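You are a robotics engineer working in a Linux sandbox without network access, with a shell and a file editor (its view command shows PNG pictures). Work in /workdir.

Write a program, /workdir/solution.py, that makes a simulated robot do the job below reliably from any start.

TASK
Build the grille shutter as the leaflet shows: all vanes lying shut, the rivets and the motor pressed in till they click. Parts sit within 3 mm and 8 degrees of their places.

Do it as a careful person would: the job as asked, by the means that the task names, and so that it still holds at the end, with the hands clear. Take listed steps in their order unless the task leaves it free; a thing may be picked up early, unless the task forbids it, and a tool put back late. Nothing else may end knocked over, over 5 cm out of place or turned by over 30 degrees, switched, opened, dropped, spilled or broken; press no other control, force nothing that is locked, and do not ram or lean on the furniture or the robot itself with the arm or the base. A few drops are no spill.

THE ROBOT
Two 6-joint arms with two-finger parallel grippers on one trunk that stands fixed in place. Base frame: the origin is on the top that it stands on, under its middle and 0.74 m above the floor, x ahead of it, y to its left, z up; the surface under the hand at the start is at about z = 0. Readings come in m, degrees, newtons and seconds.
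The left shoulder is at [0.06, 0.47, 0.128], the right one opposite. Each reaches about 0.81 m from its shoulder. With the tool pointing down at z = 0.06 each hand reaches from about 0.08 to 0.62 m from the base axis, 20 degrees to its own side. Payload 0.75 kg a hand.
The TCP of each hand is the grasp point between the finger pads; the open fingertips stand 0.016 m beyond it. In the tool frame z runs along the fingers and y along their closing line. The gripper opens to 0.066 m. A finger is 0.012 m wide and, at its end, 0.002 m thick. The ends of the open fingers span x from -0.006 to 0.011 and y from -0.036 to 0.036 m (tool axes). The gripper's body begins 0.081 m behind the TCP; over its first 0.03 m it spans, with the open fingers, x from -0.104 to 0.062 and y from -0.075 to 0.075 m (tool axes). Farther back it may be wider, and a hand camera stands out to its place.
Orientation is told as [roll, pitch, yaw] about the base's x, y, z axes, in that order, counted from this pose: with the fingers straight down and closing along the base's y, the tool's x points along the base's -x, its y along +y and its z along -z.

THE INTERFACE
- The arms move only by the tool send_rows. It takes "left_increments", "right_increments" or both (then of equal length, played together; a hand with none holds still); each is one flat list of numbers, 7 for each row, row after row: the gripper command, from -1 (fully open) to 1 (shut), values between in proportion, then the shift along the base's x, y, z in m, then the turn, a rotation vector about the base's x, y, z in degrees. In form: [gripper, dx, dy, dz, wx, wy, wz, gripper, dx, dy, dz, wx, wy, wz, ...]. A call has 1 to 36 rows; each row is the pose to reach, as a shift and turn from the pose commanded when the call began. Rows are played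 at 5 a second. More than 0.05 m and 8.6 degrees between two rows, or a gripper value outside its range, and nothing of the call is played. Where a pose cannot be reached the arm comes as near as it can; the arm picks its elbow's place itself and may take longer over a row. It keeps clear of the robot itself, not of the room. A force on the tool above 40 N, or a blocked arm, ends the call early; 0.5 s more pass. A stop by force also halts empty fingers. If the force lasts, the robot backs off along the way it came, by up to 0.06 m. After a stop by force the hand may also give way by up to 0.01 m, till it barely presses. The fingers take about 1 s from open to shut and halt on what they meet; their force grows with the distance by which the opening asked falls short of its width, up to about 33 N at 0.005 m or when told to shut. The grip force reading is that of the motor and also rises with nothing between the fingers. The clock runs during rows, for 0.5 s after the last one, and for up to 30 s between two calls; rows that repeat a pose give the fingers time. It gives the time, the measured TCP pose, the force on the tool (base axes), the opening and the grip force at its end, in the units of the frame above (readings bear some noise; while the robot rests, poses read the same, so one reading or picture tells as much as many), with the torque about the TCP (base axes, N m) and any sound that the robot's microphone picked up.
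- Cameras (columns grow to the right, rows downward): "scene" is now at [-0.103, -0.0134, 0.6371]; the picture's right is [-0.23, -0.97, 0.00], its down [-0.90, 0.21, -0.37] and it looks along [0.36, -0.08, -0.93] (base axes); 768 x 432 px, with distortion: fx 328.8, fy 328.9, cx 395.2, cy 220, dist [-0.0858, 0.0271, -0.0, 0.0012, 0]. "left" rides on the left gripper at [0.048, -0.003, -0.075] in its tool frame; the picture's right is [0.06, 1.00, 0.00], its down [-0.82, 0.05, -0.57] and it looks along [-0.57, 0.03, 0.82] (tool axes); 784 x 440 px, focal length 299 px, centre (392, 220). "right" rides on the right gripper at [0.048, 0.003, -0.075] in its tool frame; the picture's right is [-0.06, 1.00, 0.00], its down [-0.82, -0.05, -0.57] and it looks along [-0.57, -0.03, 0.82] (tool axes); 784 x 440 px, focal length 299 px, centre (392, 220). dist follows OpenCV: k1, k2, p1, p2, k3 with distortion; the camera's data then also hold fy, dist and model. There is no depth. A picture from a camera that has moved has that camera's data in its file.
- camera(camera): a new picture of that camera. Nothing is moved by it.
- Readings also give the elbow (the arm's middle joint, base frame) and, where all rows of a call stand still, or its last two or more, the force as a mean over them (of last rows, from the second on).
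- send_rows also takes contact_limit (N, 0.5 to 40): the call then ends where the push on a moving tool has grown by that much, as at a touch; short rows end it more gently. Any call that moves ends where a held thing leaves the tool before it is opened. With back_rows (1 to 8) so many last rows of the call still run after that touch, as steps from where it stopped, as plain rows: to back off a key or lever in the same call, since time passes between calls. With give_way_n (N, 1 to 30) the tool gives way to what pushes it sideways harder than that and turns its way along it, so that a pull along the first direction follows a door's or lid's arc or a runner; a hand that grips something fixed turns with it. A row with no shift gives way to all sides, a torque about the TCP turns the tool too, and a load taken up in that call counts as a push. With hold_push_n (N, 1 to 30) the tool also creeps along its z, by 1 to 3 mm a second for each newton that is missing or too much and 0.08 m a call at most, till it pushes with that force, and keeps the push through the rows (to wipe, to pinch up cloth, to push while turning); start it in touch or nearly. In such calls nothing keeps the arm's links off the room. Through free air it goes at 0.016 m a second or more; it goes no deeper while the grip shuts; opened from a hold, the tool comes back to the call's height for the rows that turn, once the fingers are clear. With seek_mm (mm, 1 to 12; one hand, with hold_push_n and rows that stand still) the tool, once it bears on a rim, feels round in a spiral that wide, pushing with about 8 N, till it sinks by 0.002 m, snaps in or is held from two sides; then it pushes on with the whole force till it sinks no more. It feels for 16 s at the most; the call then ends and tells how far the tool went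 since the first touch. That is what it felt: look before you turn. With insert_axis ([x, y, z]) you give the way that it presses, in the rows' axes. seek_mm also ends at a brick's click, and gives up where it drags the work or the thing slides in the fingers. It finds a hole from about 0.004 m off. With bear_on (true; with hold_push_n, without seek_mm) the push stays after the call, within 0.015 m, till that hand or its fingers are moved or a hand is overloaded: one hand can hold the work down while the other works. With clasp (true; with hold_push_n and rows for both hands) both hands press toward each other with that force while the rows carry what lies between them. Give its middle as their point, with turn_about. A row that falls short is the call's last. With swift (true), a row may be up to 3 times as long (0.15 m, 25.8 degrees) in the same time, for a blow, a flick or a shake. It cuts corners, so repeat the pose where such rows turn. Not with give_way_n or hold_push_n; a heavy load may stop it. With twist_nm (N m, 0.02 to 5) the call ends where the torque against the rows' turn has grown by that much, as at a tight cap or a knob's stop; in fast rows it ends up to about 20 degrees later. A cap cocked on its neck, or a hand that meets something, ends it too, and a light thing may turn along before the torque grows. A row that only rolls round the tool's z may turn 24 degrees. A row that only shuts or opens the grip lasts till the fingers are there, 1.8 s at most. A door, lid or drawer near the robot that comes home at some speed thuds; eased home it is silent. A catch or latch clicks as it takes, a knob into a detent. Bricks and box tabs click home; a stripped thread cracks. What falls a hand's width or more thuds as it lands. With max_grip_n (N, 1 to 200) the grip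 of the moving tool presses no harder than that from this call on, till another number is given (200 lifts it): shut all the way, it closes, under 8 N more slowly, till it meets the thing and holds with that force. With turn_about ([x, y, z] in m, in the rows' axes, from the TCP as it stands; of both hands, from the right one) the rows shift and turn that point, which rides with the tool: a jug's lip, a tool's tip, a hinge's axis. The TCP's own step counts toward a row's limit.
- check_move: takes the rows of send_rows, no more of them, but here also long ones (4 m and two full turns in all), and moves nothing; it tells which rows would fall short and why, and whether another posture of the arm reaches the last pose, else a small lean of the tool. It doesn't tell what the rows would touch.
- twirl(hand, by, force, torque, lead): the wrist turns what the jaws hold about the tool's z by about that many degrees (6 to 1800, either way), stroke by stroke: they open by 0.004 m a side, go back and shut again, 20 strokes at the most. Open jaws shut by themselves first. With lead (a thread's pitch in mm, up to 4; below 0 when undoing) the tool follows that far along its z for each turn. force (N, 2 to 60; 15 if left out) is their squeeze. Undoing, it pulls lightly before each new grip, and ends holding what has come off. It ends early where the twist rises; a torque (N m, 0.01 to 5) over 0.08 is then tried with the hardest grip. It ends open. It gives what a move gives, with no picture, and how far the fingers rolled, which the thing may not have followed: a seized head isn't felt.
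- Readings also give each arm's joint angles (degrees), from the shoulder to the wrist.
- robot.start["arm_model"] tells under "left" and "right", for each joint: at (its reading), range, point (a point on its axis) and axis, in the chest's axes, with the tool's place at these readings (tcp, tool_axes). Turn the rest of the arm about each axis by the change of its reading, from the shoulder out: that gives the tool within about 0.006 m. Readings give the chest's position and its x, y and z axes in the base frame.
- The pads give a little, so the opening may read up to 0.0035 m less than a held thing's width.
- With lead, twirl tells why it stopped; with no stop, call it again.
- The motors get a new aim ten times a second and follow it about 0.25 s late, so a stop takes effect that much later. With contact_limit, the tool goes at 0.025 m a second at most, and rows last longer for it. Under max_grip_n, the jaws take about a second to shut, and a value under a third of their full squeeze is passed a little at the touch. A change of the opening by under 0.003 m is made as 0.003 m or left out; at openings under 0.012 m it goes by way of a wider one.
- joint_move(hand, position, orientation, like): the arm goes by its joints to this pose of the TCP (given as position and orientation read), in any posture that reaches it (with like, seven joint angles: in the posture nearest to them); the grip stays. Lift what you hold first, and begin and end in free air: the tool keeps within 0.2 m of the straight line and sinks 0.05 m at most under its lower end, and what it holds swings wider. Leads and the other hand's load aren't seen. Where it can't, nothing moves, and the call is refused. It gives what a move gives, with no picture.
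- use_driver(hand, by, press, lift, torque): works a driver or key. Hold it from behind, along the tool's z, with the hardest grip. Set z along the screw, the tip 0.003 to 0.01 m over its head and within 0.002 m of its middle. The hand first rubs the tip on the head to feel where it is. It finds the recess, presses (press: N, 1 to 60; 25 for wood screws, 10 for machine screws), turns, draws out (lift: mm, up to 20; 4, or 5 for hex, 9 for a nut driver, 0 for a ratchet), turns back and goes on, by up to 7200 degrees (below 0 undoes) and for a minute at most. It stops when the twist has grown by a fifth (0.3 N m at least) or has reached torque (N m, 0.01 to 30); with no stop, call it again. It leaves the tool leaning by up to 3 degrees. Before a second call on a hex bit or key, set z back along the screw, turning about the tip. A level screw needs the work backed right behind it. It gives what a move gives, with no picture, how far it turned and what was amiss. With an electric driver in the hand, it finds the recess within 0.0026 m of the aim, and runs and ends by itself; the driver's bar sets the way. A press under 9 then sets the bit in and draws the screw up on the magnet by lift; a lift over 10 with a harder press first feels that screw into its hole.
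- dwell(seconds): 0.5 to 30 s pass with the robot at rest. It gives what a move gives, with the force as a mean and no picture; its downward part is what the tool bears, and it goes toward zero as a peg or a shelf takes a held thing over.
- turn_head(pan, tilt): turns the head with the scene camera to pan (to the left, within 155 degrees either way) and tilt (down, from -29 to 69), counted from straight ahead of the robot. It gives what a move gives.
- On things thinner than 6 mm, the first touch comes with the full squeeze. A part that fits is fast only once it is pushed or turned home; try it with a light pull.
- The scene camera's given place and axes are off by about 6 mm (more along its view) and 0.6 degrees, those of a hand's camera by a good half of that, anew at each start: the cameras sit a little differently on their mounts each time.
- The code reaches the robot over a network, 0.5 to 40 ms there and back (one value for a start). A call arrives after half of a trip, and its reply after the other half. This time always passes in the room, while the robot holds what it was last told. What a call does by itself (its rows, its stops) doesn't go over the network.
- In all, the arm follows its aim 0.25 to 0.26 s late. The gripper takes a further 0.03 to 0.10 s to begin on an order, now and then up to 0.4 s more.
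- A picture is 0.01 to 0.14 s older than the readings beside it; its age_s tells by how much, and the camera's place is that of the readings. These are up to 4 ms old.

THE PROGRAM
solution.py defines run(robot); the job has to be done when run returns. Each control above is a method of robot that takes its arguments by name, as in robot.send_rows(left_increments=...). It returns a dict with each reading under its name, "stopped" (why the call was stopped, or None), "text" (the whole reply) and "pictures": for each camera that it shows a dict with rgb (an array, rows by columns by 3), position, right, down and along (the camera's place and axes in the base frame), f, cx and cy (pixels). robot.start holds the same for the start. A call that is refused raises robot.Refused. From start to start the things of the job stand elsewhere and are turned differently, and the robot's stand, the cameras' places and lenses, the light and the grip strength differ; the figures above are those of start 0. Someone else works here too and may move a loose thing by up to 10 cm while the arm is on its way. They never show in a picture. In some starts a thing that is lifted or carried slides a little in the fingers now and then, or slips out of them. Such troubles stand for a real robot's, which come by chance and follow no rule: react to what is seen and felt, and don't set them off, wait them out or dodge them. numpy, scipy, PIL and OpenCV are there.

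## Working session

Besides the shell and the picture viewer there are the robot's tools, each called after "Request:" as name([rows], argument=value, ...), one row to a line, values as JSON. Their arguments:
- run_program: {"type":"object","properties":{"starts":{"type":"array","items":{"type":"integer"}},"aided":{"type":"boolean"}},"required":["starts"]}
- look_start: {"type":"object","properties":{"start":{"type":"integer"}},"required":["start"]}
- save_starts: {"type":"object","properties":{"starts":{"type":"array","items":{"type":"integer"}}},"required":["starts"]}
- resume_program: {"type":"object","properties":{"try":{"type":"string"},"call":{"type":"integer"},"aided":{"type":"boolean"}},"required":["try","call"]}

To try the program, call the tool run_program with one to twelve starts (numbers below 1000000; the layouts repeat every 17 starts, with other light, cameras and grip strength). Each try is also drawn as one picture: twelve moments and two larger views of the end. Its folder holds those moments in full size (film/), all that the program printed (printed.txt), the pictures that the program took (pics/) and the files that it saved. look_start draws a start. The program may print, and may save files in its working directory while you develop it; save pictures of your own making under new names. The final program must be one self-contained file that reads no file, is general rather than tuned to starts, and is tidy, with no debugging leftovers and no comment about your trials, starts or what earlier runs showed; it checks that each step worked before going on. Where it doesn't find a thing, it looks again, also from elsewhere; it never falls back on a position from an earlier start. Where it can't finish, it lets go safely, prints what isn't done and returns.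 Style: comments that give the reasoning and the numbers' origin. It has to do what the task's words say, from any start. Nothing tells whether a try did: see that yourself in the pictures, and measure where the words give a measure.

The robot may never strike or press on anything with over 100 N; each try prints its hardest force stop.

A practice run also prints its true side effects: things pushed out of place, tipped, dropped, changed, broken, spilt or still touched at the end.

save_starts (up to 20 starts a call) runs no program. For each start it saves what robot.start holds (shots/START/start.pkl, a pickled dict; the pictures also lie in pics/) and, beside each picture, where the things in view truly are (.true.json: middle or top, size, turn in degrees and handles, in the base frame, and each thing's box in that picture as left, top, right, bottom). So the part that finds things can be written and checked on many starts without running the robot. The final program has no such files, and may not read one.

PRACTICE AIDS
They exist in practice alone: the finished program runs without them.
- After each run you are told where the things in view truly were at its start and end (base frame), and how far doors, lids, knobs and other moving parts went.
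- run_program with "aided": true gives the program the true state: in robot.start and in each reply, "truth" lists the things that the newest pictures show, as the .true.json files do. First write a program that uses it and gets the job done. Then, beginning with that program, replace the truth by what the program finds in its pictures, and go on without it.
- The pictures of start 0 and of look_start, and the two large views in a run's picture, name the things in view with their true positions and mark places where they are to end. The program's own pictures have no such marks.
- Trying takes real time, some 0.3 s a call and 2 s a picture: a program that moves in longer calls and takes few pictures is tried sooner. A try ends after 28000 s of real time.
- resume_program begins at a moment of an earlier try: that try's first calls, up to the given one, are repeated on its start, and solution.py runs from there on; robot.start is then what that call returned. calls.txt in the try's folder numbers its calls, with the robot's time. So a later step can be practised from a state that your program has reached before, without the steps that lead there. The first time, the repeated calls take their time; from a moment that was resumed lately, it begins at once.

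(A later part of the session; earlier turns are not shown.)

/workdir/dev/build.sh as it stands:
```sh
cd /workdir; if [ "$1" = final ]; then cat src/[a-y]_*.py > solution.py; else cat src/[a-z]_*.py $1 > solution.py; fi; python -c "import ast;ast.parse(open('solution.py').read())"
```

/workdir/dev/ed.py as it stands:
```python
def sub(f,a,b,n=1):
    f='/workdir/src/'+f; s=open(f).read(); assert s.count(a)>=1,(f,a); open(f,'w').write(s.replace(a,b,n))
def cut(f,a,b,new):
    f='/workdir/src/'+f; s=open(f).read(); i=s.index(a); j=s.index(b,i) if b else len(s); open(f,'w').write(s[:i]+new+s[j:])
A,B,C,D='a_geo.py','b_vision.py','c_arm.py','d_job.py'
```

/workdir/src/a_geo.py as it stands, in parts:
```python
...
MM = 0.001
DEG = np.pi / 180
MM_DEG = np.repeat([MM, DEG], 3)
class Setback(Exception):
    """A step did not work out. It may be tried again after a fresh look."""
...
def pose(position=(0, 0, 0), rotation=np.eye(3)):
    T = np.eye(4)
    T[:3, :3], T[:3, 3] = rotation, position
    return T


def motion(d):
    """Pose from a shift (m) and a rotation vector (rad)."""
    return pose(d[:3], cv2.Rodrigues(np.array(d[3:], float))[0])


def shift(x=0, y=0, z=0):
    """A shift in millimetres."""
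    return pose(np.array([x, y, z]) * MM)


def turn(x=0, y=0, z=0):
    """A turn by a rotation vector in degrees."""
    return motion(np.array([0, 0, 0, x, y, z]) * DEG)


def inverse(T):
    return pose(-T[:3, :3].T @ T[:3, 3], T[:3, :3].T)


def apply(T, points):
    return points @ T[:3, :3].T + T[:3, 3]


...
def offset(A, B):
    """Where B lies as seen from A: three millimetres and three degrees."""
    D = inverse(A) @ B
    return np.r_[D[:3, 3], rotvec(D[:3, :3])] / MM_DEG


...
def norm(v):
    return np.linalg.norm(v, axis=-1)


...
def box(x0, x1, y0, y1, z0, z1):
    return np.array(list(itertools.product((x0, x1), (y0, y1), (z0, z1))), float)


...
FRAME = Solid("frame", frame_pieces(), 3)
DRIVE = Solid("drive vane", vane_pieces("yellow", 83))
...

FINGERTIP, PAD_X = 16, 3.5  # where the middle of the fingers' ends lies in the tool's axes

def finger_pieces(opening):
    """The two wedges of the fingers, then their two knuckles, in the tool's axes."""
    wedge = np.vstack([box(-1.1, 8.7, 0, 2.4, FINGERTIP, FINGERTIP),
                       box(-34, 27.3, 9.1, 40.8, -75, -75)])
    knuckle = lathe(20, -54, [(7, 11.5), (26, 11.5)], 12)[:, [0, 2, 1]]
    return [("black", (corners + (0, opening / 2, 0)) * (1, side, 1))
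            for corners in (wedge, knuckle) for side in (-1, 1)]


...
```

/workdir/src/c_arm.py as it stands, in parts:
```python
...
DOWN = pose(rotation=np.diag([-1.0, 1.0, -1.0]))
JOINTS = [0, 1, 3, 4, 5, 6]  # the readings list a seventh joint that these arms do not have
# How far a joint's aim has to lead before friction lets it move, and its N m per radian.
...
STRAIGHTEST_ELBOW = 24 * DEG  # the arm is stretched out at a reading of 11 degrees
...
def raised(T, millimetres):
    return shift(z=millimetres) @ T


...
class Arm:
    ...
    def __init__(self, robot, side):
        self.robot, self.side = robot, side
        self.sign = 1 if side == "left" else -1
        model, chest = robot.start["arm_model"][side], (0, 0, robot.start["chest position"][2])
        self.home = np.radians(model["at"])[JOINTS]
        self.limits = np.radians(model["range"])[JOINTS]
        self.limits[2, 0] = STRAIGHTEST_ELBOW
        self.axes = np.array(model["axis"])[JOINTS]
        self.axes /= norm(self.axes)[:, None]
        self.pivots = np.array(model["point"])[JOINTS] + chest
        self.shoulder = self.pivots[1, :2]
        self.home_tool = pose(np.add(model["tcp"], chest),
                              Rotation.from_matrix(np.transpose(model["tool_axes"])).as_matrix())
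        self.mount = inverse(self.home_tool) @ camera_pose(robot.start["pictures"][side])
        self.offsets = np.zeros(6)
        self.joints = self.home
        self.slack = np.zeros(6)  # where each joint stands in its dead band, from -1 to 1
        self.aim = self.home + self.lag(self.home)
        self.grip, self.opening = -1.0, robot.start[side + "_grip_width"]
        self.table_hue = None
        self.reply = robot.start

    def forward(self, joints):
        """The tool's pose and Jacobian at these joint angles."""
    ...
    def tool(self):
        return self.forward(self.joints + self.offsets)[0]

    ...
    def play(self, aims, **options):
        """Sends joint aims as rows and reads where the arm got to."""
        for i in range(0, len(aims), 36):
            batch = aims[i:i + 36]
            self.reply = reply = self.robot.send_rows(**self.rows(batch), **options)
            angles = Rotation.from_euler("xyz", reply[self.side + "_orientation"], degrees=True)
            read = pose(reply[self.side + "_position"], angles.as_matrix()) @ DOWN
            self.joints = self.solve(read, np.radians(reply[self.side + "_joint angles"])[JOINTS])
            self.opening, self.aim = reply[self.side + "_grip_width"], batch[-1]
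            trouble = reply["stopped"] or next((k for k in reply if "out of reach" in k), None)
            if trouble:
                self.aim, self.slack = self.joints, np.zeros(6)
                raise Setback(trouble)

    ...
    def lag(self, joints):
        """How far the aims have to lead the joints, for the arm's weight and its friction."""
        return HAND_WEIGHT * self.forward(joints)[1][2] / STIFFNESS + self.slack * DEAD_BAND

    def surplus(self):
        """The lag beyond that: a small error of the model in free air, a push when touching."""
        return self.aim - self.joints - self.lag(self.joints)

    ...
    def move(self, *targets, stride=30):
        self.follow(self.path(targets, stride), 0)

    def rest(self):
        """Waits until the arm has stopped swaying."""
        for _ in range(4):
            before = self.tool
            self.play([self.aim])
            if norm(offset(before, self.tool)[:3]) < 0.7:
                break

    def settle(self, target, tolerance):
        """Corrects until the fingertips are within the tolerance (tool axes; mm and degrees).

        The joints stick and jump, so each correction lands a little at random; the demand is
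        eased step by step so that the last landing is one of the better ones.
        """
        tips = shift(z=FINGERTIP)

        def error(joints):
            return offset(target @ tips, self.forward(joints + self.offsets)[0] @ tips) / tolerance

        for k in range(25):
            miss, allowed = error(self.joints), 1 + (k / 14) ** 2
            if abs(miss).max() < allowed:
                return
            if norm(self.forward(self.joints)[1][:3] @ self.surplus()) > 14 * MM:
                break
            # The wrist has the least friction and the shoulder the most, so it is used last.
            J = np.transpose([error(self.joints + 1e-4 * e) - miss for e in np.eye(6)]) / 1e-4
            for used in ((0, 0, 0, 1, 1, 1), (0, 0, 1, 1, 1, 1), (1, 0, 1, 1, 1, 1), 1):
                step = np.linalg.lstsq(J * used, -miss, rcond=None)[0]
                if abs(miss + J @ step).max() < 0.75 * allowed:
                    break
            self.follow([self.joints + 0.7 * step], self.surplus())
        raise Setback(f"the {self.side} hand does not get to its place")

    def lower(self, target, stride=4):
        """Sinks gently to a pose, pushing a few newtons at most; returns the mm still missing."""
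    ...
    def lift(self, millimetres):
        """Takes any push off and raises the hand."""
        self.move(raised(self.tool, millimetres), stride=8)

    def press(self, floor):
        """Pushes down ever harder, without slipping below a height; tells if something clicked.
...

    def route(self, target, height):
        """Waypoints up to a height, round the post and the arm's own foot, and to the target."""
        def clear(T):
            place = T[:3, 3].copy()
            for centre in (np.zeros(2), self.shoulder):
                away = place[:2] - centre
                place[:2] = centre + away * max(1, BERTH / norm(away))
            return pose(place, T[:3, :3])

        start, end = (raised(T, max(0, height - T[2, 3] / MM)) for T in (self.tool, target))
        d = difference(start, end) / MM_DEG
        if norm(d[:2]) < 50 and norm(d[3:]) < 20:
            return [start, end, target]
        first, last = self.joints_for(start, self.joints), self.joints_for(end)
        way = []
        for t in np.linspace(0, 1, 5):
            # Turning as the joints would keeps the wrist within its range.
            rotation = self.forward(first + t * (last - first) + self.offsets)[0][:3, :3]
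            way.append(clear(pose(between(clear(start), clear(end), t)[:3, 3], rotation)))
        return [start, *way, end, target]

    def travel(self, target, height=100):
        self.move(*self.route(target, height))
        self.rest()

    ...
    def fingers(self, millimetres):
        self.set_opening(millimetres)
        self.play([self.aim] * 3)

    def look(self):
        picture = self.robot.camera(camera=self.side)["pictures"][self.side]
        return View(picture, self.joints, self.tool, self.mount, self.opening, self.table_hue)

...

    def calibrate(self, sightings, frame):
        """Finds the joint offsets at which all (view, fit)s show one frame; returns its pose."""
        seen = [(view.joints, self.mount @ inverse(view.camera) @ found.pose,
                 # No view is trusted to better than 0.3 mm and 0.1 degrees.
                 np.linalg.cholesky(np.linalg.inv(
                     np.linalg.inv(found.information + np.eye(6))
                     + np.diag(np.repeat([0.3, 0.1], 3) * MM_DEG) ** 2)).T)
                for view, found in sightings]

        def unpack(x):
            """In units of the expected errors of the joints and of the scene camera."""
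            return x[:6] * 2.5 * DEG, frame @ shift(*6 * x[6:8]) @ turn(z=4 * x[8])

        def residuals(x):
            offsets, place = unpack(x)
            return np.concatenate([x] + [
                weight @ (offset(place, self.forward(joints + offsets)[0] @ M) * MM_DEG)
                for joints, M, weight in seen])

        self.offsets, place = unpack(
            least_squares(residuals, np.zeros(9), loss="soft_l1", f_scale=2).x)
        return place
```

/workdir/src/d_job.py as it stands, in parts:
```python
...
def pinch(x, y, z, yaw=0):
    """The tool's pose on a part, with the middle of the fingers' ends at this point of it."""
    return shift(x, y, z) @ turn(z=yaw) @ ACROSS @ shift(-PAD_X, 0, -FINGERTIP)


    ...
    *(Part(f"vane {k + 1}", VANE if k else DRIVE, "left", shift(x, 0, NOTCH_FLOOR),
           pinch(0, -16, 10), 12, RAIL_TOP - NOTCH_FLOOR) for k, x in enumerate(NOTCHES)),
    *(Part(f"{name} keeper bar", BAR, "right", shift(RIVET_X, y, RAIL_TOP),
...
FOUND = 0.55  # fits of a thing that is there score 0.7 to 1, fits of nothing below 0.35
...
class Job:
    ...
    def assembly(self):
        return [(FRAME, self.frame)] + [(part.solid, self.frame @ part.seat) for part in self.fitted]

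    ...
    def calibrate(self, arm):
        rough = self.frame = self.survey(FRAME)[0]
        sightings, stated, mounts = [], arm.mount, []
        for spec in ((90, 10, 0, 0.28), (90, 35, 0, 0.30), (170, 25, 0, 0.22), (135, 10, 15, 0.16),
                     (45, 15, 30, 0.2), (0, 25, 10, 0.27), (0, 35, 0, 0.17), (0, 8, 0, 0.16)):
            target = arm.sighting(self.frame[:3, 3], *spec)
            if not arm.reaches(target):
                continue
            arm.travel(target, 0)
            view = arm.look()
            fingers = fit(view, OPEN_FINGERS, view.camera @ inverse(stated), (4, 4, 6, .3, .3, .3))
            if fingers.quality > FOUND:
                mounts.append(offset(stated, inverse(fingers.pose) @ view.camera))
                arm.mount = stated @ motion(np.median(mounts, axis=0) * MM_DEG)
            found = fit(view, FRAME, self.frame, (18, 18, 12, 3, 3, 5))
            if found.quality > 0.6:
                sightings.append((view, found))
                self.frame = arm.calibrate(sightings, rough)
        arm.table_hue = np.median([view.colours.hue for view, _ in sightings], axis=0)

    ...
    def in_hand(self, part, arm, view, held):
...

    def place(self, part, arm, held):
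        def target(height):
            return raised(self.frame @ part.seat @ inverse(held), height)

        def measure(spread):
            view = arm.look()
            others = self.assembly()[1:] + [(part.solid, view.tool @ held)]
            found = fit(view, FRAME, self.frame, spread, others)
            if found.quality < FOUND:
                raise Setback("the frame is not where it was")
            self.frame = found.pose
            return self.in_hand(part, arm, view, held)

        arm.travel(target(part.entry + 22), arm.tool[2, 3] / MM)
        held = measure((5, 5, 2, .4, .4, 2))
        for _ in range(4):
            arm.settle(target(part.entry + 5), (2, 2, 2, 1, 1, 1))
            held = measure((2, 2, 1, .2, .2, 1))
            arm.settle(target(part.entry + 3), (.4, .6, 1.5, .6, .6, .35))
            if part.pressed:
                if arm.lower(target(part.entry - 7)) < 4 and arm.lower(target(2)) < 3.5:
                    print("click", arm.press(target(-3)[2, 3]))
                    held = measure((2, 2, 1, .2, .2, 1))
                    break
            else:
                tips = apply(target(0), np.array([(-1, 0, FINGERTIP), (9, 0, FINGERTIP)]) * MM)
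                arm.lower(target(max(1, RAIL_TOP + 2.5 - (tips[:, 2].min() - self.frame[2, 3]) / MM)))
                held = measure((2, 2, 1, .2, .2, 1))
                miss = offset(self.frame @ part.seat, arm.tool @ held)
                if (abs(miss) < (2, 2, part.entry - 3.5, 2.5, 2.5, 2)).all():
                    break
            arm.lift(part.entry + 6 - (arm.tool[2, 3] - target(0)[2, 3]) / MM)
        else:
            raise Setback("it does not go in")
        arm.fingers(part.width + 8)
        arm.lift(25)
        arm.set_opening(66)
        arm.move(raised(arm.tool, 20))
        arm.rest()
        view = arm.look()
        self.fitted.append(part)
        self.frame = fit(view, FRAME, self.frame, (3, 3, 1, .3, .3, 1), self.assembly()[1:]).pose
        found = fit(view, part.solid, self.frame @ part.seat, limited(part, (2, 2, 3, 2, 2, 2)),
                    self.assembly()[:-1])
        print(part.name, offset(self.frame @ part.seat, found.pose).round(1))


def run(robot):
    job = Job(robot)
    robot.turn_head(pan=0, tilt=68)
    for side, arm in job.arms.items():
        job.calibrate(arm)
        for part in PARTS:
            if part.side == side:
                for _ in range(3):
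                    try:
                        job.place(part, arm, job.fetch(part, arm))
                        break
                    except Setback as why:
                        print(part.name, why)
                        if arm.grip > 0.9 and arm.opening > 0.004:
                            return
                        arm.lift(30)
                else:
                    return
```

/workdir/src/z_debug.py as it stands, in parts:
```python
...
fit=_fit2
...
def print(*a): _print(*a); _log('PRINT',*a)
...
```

View /workdir/dev/a.png

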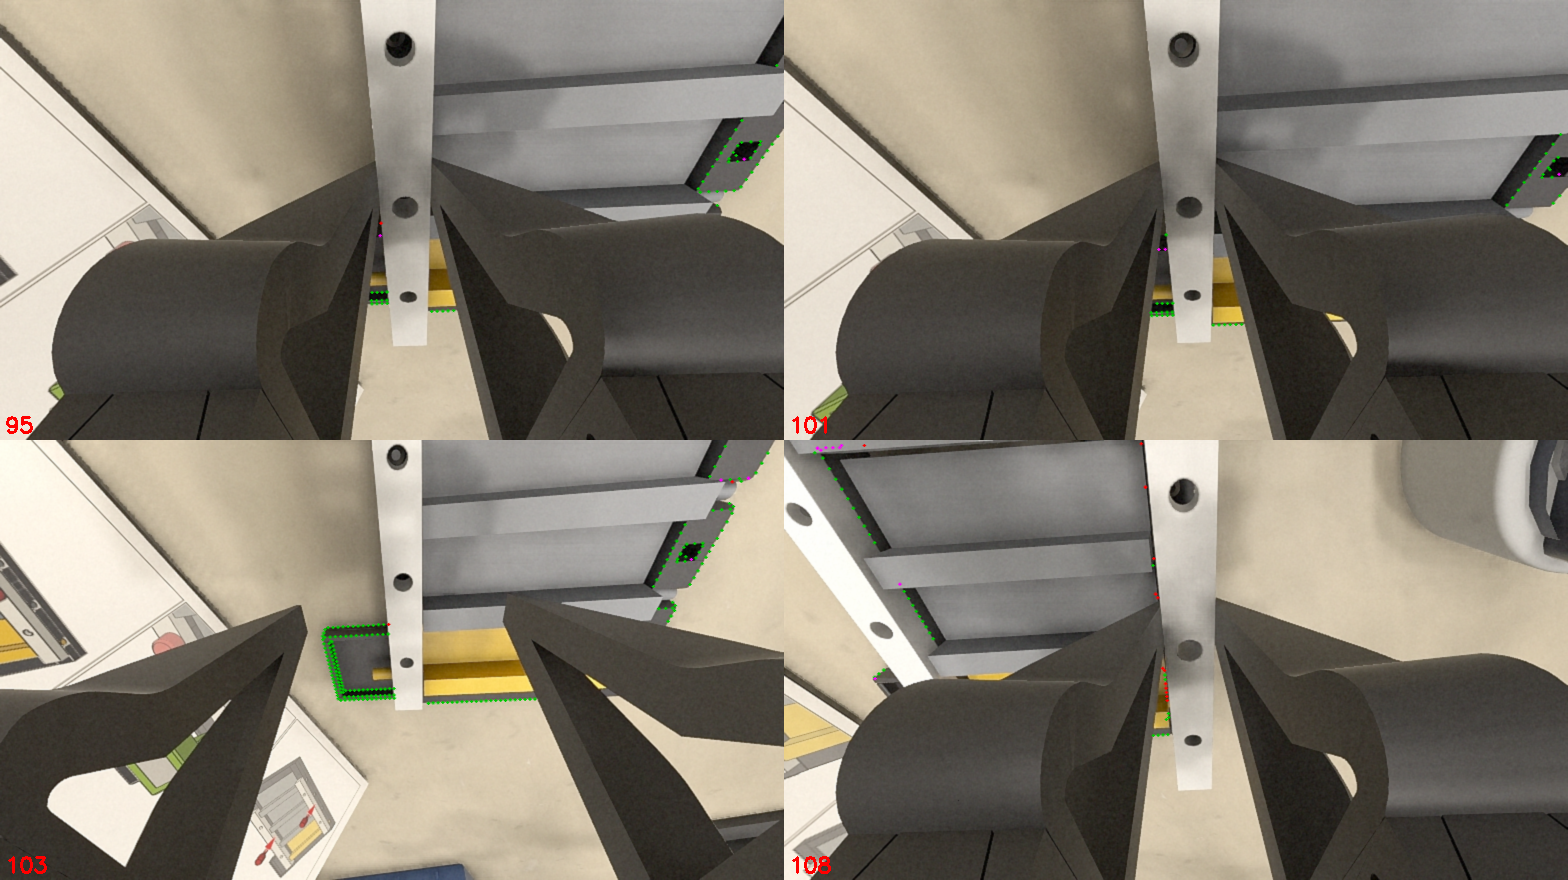

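```bash
cd /workdir && python - <<'E'
exec(open('dev/ed.py').read())
sub(A,"FINGERTIP, PAD_X = 16, 3.5 ","FINGERTIP, PAD_X = 16.3, 3.2 ")
sub(A,"box(-1.1, 8.7, 0, 2.4,","box(-1.5, 8.25, 0, 2.4,")
sub(A,"box(-34, 27.3, 9.1, 40.8, -75, -75)","box(-34.45, 26.95, 9.1, 40.9, -75, -75)")
sub(C,"""                self.aim, self.slack = self.joints, np.zeros(6)
""","""                # The robot has dropped its aim and holds the arm where it is.
                self.aim = self.joints + self.lag(self.joints)
""")
sub(C,"""        self.table_hue = None
""","""        self.wrist = apply(inverse(self.home_tool), self.pivots[4])
        stretched = self.forward(np.r_[self.home[:2], STRAIGHTEST_ELBOW + 6 * DEG, self.home[3:]])
        self.span = norm(apply(stretched[0], self.wrist) - self.pivots[1])
        self.table_hue = None
""")
sub(C,'''        """Waits until the arm has stopped swaying."""''','''        """Waits in free air until the arm has stopped swaying, and learns from where it is."""''')
sub(C,'''[:3]) < 0.7:
                break
''','''[:3]) < 0.7:
                break
        self.aim = self.aim - 0.5 * self.surplus()
''')
sub(C,'''    def route(self, target, height):''','''    def drawn_in(self, T):
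        """The pose, moved level toward the shoulder as far as the arm's length demands."""
        wrist = apply(T, self.wrist) - self.pivots[1]
        excess = 1 - np.sqrt(max(0, self.span ** 2 - wrist[2] ** 2)) / norm(wrist[:2])
        return pose(-max(0, excess) * wrist * (1, 1, 0)) @ T

    def route(self, target, height):''')
sub(C,"""        start, end = (raised(T, max(0, height - T[2, 3] / MM)) for T in (self.tool, target))
""","""        start, end = (self.drawn_in(raised(T, max(0, height - T[2, 3] / MM)))
                      for T in (self.tool, target))
""")
sub(C,"            return pose(place, T[:3, :3])\n","            return self.drawn_in(pose(place, T[:3, :3]))\n")
sub(C,"self.move(raised(self.tool, millimetres), stride=8)","self.move(self.drawn_in(raised(self.tool, millimetres)), stride=8)")
cut(C,"    def calibrate(self",None,'''    def calibrate(self, sightings, frame, mount):
        """Finds the joint offsets at which all (view, fit)s show one frame; returns its pose."""
        seen = [(view.joints, inverse(view.camera) @ found.pose,
                 # No view is trusted to better than 0.3 mm and 0.1 degrees.
                 np.linalg.cholesky(np.linalg.inv(
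                     np.linalg.inv(found.information + np.eye(6))
                     + np.diag(np.repeat([0.3, 0.1], 3) * MM_DEG) ** 2)).T)
                for view, found in sightings]

        def unpack(x):
            """x counts in the errors to be expected of joints, mount and scene camera."""
            return (x[:6] * 2.5 * DEG, TIPS @ turn(*0.2 * x[6:9]) @ inverse(TIPS) @ mount,
                    frame @ shift(*6 * x[9:11]) @ turn(z=4 * x[11]))

        def residuals(x):
            offsets, camera, place = unpack(x)
            return np.concatenate([x] + [
                weight @ (offset(place, self.forward(joints + offsets)[0] @ camera @ M) * MM_DEG)
                for joints, M, weight in seen])

        self.offsets, self.mount, place = unpack(
            least_squares(residuals, np.zeros(12), loss="soft_l1", f_scale=2).x)
        return place

''')
sub(C,"JOINTS = [","TIPS = shift(PAD_X, 0, FINGERTIP)\nJOINTS = [")
sub(C,"        tips = shift(z=FINGERTIP)\n\n","")
sub(C,"target @ tips, self.forward(joints + self.offsets)[0] @ tips)","target @ TIPS, self.forward(joints + self.offsets)[0] @ TIPS)")
sub(D,"@ shift(-PAD_X, 0, -FINGERTIP)","@ inverse(TIPS)")
sub(D,"""                arm.mount = stated @ motion(np.median(mounts, axis=0) * MM_DEG)
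""","")
sub(D,"""            if found.quality > 0.6:
""","""            if found.quality > 0.6 and mounts:
""")
sub(D,"arm.calibrate(sightings, rough)","arm.calibrate(sightings, rough, stated @ motion(np.median(mounts, axis=0) * MM_DEG))")
sub(D,"pinch(0, -16, 10)","pinch(0, -16, 9 if k else 12)")
cut(D,"    def place(self","        arm.fingers(part.width + 8)",'''    def place(self, part, arm, held):
        def target(height):
            return raised(self.frame @ part.seat @ inverse(held), height)

        def measure(spread, least):
            view = arm.look()
            now = self.in_hand(part, arm, view, held)
            others = self.assembly()[1:] + [(part.solid, view.tool @ now)]
            found = fit(view, FRAME, self.frame, spread, others)
            if found.quality < least:
                raise Setback("the frame is not where it was")
            if found.quality > FOUND:
                self.frame = found.pose
            return now

        for _ in range(4):
            inward = self.frame[:3, 1] * -0.4 * part.seat[1, 3]
            arm.travel(arm.drawn_in(pose(inward) @ target(part.entry + 40)), arm.tool[2, 3] / MM)
            held = measure((5, 5, 2, .4, .4, 2), FOUND)
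            arm.move(target(part.entry + 9))
            arm.settle(target(part.entry + 6), (2, 2, 2, 1, 1, 1))
            held = measure((.5, .5, .5, .1, .1, .15), 0.25)
            arm.settle(target(part.entry + 3), (.45, .6, 1.5, .6, .6, .4))
            if part.pressed:
                if arm.lower(target(part.entry - 7)) < 4 and arm.lower(target(2)) < 3.5:
                    print("click", arm.press(target(-3)[2, 3]))
                    held = measure((2, 2, 1, .2, .2, 1), 0)
                    break
            else:
                arm.lower(target(1 if part.solid is DRIVE else 0))
                held = measure((.5, .5, .5, .1, .1, .15), 0)
                miss = offset(self.frame @ part.seat, arm.tool @ held)
                if (abs(miss) < (2, 2, 4, 2.5, 2.5, 2)).all():
                    break
            arm.lift(part.entry + 10)
        else:
            raise Setback("it does not go in")
''')
sub(D,"""        arm.move(raised(arm.tool, 20))
""","""        arm.lift(20)
""")
sub(D,"""    for side, arm in job.arms.items():
        job.calibrate(arm)
""","""    for side in ("right", "left"):
        job.calibrate(job.arms[side])
    for side, arm in job.arms.items():
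""")
E
sh dev/build.sh
```

```text
(no output)
```

Request:
run_program(starts=[0,3,5,7])

```text
start 0: the program ran to its end; ended at 16 s after 10 calls; force stops 0; side effects: none; picture: runs/016_start0/film.png
truly, at the start (base frame, m): shutter frame middle [0.198, -0.048, 0.015], turned -98.0 degrees; drive vane middle [0.232, 0.151, 0.009], turned -62.0 degrees; shutter vane middle [0.253, 0.254, 0.009], turned -95.0 degrees; shutter vane middle [0.057, 0.142, 0.009], turned -77.0 degrees; shutter vane middle [0.06, 0.241, 0.009], turned -112.0 degrees; keeper bar middle [0.057, -0.314, 0.006], turned -84.0 degrees; keeper bar middle [-0.001, -0.259, 0.006], turned -102.0 degrees; push rivet middle [0.227, -0.286, 0.022], turned -112.0 degrees; push rivet middle [0.211, -0.327, 0.022], turned -112.0 degrees; shutter motor middle [0.32, -0.275, 0.018], turned -75.0 degrees; leaflet middle [0.472, 0.051, 0.133], turned -93.0 degrees; rivet holder middle [0.219, -0.306, 0.013], turned -112.0 degrees; parts bin middle [0.49, 0.45, 0.063], turned -93.0 degrees
truly, at the end (base frame, m): shutter frame middle [0.198, -0.048, 0.015], turned -98.0 degrees; drive vane middle [0.232, 0.151, 0.009], turned -62.0 degrees; shutter vane middle [0.253, 0.254, 0.009], turned -95.0 degrees; shutter vane middle [0.057, 0.142, 0.009], turned -77.0 degrees; shutter vane middle [0.06, 0.241, 0.009], turned -112.0 degrees; keeper bar middle [0.057, -0.314, 0.006], turned -84.0 degrees; keeper bar middle [-0.001, -0.259, 0.006], turned -102.0 degrees; push rivet middle [0.227, -0.286, 0.022], turned -112.0 degrees; push rivet middle [0.211, -0.327, 0.022], turned -112.0 degrees; shutter motor middle [0.32, -0.275, 0.018], turned -75.0 degrees; rivet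 holder middle [0.219, -0.306, 0.013], turned -112.0 degrees; parts bin middle [0.49, 0.45, 0.063], turned -93.0 degrees; leaflet middle [0.472, 0.051, 0.133], turned -93.0 degrees
Traceback (most recent call last):
  File "solution.py", line 1055, in run
    try: _run(_R(robot))
         ~~~~^^^^^^^^^^^
  File "solution.py", line 986, in run
    job.calibrate(job.arms[side])
    ~~~~~~~~~~~~~^^^^^^^^^^^^^^^^
  File "solution.py", line 875, in calibrate
    self.frame = arm.calibrate(sightings, rough, stated @ motion(np.median(mounts, axis=0) * MM_DEG))
                 ~~~~~~~~~~~~~^^^^^^^^^^^^^^^^^^^^^^^^^^^^^^^^^^^^^^^^^^^^^^^^^^^^^^^^^^^^^^^^^^^^^^^
TypeError: _cal2() takes 3 positional arguments but 4 were given

calls 10 cpu 2

start 3: the program ran to its end; ended at 16 s after 10 calls; force stops 0; side effects: none; picture: runs/016_start3/film.png
truly, at the start (base frame, m): shutter frame middle [0.222, -0.038, 0.015], turned -112.0 degrees; drive vane middle [0.234, 0.138, 0.009], turned -96.0 degrees; shutter vane middle [0.303, 0.228, 0.009], turned -84.0 degrees; shutter vane middle [0.023, 0.153, 0.009], turned -87.0 degrees; shutter vane middle [0.124, 0.274, 0.009], turned -123.0 degrees; keeper bar middle [0.013, -0.241, 0.006], turned -116.0 degrees; keeper bar middle [0.138, -0.28, 0.006], turned -83.0 degrees; push rivet middle [0.207, -0.277, 0.022], turned -74.0 degrees; push rivet middle [0.218, -0.32, 0.022], turned -74.0 degrees; shutter motor middle [0.286, -0.239, 0.018], turned -92.0 degrees; leaflet middle [0.47, -0.078, 0.133], turned -93.0 degrees; rivet holder middle [0.213, -0.298, 0.013], turned -74.0 degrees; parts bin middle [0.49, 0.45, 0.063], turned -93.0 degrees
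truly, at the end (base frame, m): shutter frame middle [0.222, -0.038, 0.015], turned -112.0 degrees; drive vane middle [0.234, 0.138, 0.009], turned -96.0 degrees; shutter vane middle [0.303, 0.228, 0.009], turned -84.0 degrees; shutter vane middle [0.023, 0.153, 0.009], turned -87.0 degrees; shutter vane middle [0.124, 0.274, 0.009], turned -123.0 degrees; keeper bar middle [0.013, -0.241, 0.006], turned -116.0 degrees; keeper bar middle [0.138, -0.28, 0.006], turned -83.0 degrees; push rivet middle [0.207, -0.277, 0.022], turned -74.0 degrees; push rivet middle [0.218, -0.32, 0.022], turned -74.0 degrees; shutter motor middle [0.286, -0.239, 0.018], turned -92.0 degrees; rivet holder middle [0.213, -0.298, 0.013], turned -74.0 degrees; leaflet middle [0.47, -0.078, 0.133], turned -93.0 degrees; parts bin middle [0.49, 0.45, 0.063], turned -93.0 degrees
Traceback (most recent call last):
  File "solution.py", line 1055, in run
    try: _run(_R(robot))
         ~~~~^^^^^^^^^^^
  File "solution.py", line 986, in run
    job.calibrate(job.arms[side])
    ~~~~~~~~~~~~~^^^^^^^^^^^^^^^^
  File "solution.py", line 875, in calibrate
    self.frame = arm.calibrate(sightings, rough, stated @ motion(np.median(mounts, axis=0) * MM_DEG))
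                 ~~~~~~~~~~~~~^^^^^^^^^^^^^^^^^^^^^^^^^^^^^^^^^^^^^^^^^^^^^^^^^^^^^^^^^^^^^^^^^^^^^^^
TypeError: _cal2() takes 3 positional arguments but 4 were given

calls 10 cpu 2

start 5: the program ran to its end; ended at 16 s after 10 calls; force stops 0; side effects: none; picture: runs/016_start5/film.png
truly, at the start (base frame, m): shutter frame middle [0.192, -0.033, 0.015], turned -72.0 degrees; drive vane middle [0.25, 0.147, 0.009], turned -83.0 degrees; shutter vane middle [0.328, 0.245, 0.009], turned -81.0 degrees; shutter vane middle [0.051, 0.171, 0.009], turned -93.0 degrees; shutter vane middle [0.016, 0.261, 0.009], turned -110.0 degrees; keeper bar middle [-0.013, -0.293, 0.006], turned -100.0 degrees; keeper bar middle [0.102, -0.28, 0.006], turned -119.0 degrees; push rivet middle [0.202, -0.287, 0.022], turned -95.0 degrees; push rivet middle [0.199, -0.331, 0.022], turned -95.0 degrees; shutter motor middle [0.282, -0.253, 0.018], turned -87.0 degrees; leaflet middle [0.472, -0.054, 0.133], turned -93.0 degrees; rivet holder middle [0.201, -0.309, 0.013], turned -95.0 degrees
truly, at the end (base frame, m): shutter frame middle [0.192, -0.033, 0.015], turned -72.0 degrees; drive vane middle [0.25, 0.147, 0.009], turned -83.0 degrees; shutter vane middle [0.328, 0.245, 0.009], turned -81.0 degrees; shutter vane middle [0.051, 0.171, 0.009], turned -93.0 degrees; shutter vane middle [0.016, 0.261, 0.009], turned -110.0 degrees; keeper bar middle [-0.013, -0.293, 0.006], turned -100.0 degrees; keeper bar middle [0.102, -0.28, 0.006], turned -119.0 degrees; push rivet middle [0.202, -0.287, 0.022], turned -95.0 degrees; push rivet middle [0.199, -0.331, 0.022], turned -95.0 degrees; shutter motor middle [0.282, -0.253, 0.018], turned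 -87.0 degrees; rivet holder middle [0.201, -0.309, 0.013], turned -95.0 degrees; parts bin middle [0.49, 0.45, 0.063], turned -93.0 degrees; leaflet middle [0.472, -0.054, 0.133], turned -93.0 degrees
Traceback (most recent call last):
  File "solution.py", line 1055, in run
    try: _run(_R(robot))
         ~~~~^^^^^^^^^^^
  File "solution.py", line 986, in run
    job.calibrate(job.arms[side])
    ~~~~~~~~~~~~~^^^^^^^^^^^^^^^^
  File "solution.py", line 875, in calibrate
    self.frame = arm.calibrate(sightings, rough, stated @ motion(np.median(mounts, axis=0) * MM_DEG))
                 ~~~~~~~~~~~~~^^^^^^^^^^^^^^^^^^^^^^^^^^^^^^^^^^^^^^^^^^^^^^^^^^^^^^^^^^^^^^^^^^^^^^^
TypeError: _cal2() takes 3 positional arguments but 4 were given

calls 10 cpu 2

start 7: the program ran to its end; ended at 15 s after 10 calls; force stops 0; side effects: none; picture: runs/016_start7/film.png
truly, at the start (base frame, m): shutter frame middle [0.198, -0.036, 0.015], turned -113.0 degrees; drive vane middle [0.269, 0.165, 0.009], turned -107.0 degrees; shutter vane middle [0.245, 0.28, 0.009], turned -69.0 degrees; shutter vane middle [0.09, 0.151, 0.009], turned -80.0 degrees; shutter vane middle [0.025, 0.24, 0.009], turned -80.0 degrees; keeper bar middle [0.032, -0.272, 0.006], turned -98.0 degrees; keeper bar middle [0.092, -0.277, 0.006], turned -100.0 degrees; push rivet middle [0.187, -0.29, 0.022], turned -63.0 degrees; push rivet middle [0.207, -0.329, 0.022], turned -63.0 degrees; shutter motor middle [0.293, -0.295, 0.018], turned -73.0 degrees; leaflet middle [0.471, 0.005, 0.133], turned -90.0 degrees; rivet holder middle [0.197, -0.31, 0.013], turned -63.0 degrees; parts bin middle [0.49, 0.45, 0.063], turned -93.0 degrees
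truly, at the end (base frame, m): shutter frame middle [0.198, -0.036, 0.015], turned -113.0 degrees; drive vane middle [0.269, 0.165, 0.009], turned -107.0 degrees; shutter vane middle [0.245, 0.28, 0.009], turned -69.0 degrees; shutter vane middle [0.09, 0.151, 0.009], turned -80.0 degrees; shutter vane middle [0.025, 0.24, 0.009], turned -80.0 degrees; keeper bar middle [0.032, -0.272, 0.006], turned -98.0 degrees; keeper bar middle [0.092, -0.277, 0.006], turned -100.0 degrees; push rivet middle [0.187, -0.29, 0.022], turned -63.0 degrees; push rivet middle [0.207, -0.329, 0.022], turned -63.0 degrees; shutter motor middle [0.293, -0.295, 0.018], turned -73.0 degrees; rivet holder middle [0.197, -0.31, 0.013], turned -63.0 degrees; parts bin middle [0.49, 0.45, 0.063], turned -93.0 degrees; leaflet middle [0.471, 0.005, 0.133], turned -90.0 degrees
Traceback (most recent call last):
  File "solution.py", line 1055, in run
    try: _run(_R(robot))
         ~~~~^^^^^^^^^^^
  File "solution.py", line 986, in run
    job.calibrate(job.arms[side])
    ~~~~~~~~~~~~~^^^^^^^^^^^^^^^^
  File "solution.py", line 875, in calibrate
    self.frame = arm.calibrate(sightings, rough, stated @ motion(np.median(mounts, axis=0) * MM_DEG))
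                 ~~~~~~~~~~~~~^^^^^^^^^^^^^^^^^^^^^^^^^^^^^^^^^^^^^^^^^^^^^^^^^^^^^^^^^^^^^^^^^^^^^^^
TypeError: _cal2() takes 3 positional arguments but 4 were given

calls 10 cpu 2
```

```bash
cd /workdir; ls; ls src dev; wc -l src/*
```

```text
dev
pics
runs
shots
solution.py
src
start0
dev:
a.png
b.png
base0.py
build.sh
c.png
c1.py
c2.py
cr.py
crop.py
ed.py
f1.py
fg.py
frame.pkl
frame2.pkl
g2.py
g_frame.py
g_parts.py
j1.py
j2.py
j3.py
j4.py
j5.pkl
j5.py
j6.py
k1.py
k12.pkl
k15.pkl
k2.py
k3.py
k4.py
k5.py
k9.pkl
kin0.py
lag.py
lib.py
m0.png
m1.png
m2.png
m2.py
mont.py
r1.py
s1.py
show.py
src_v1
t1.py
t2.pkl
t2.py
v0.py
v1.py
x1.py

src:
a_geo.py
b_vision.py
c_arm.py
d_job.py
z_debug.py
  249 src/a_geo.py
  257 src/b_vision.py
  283 src/c_arm.py
  211 src/d_job.py
   59 src/z_debug.py
 1059 total
```

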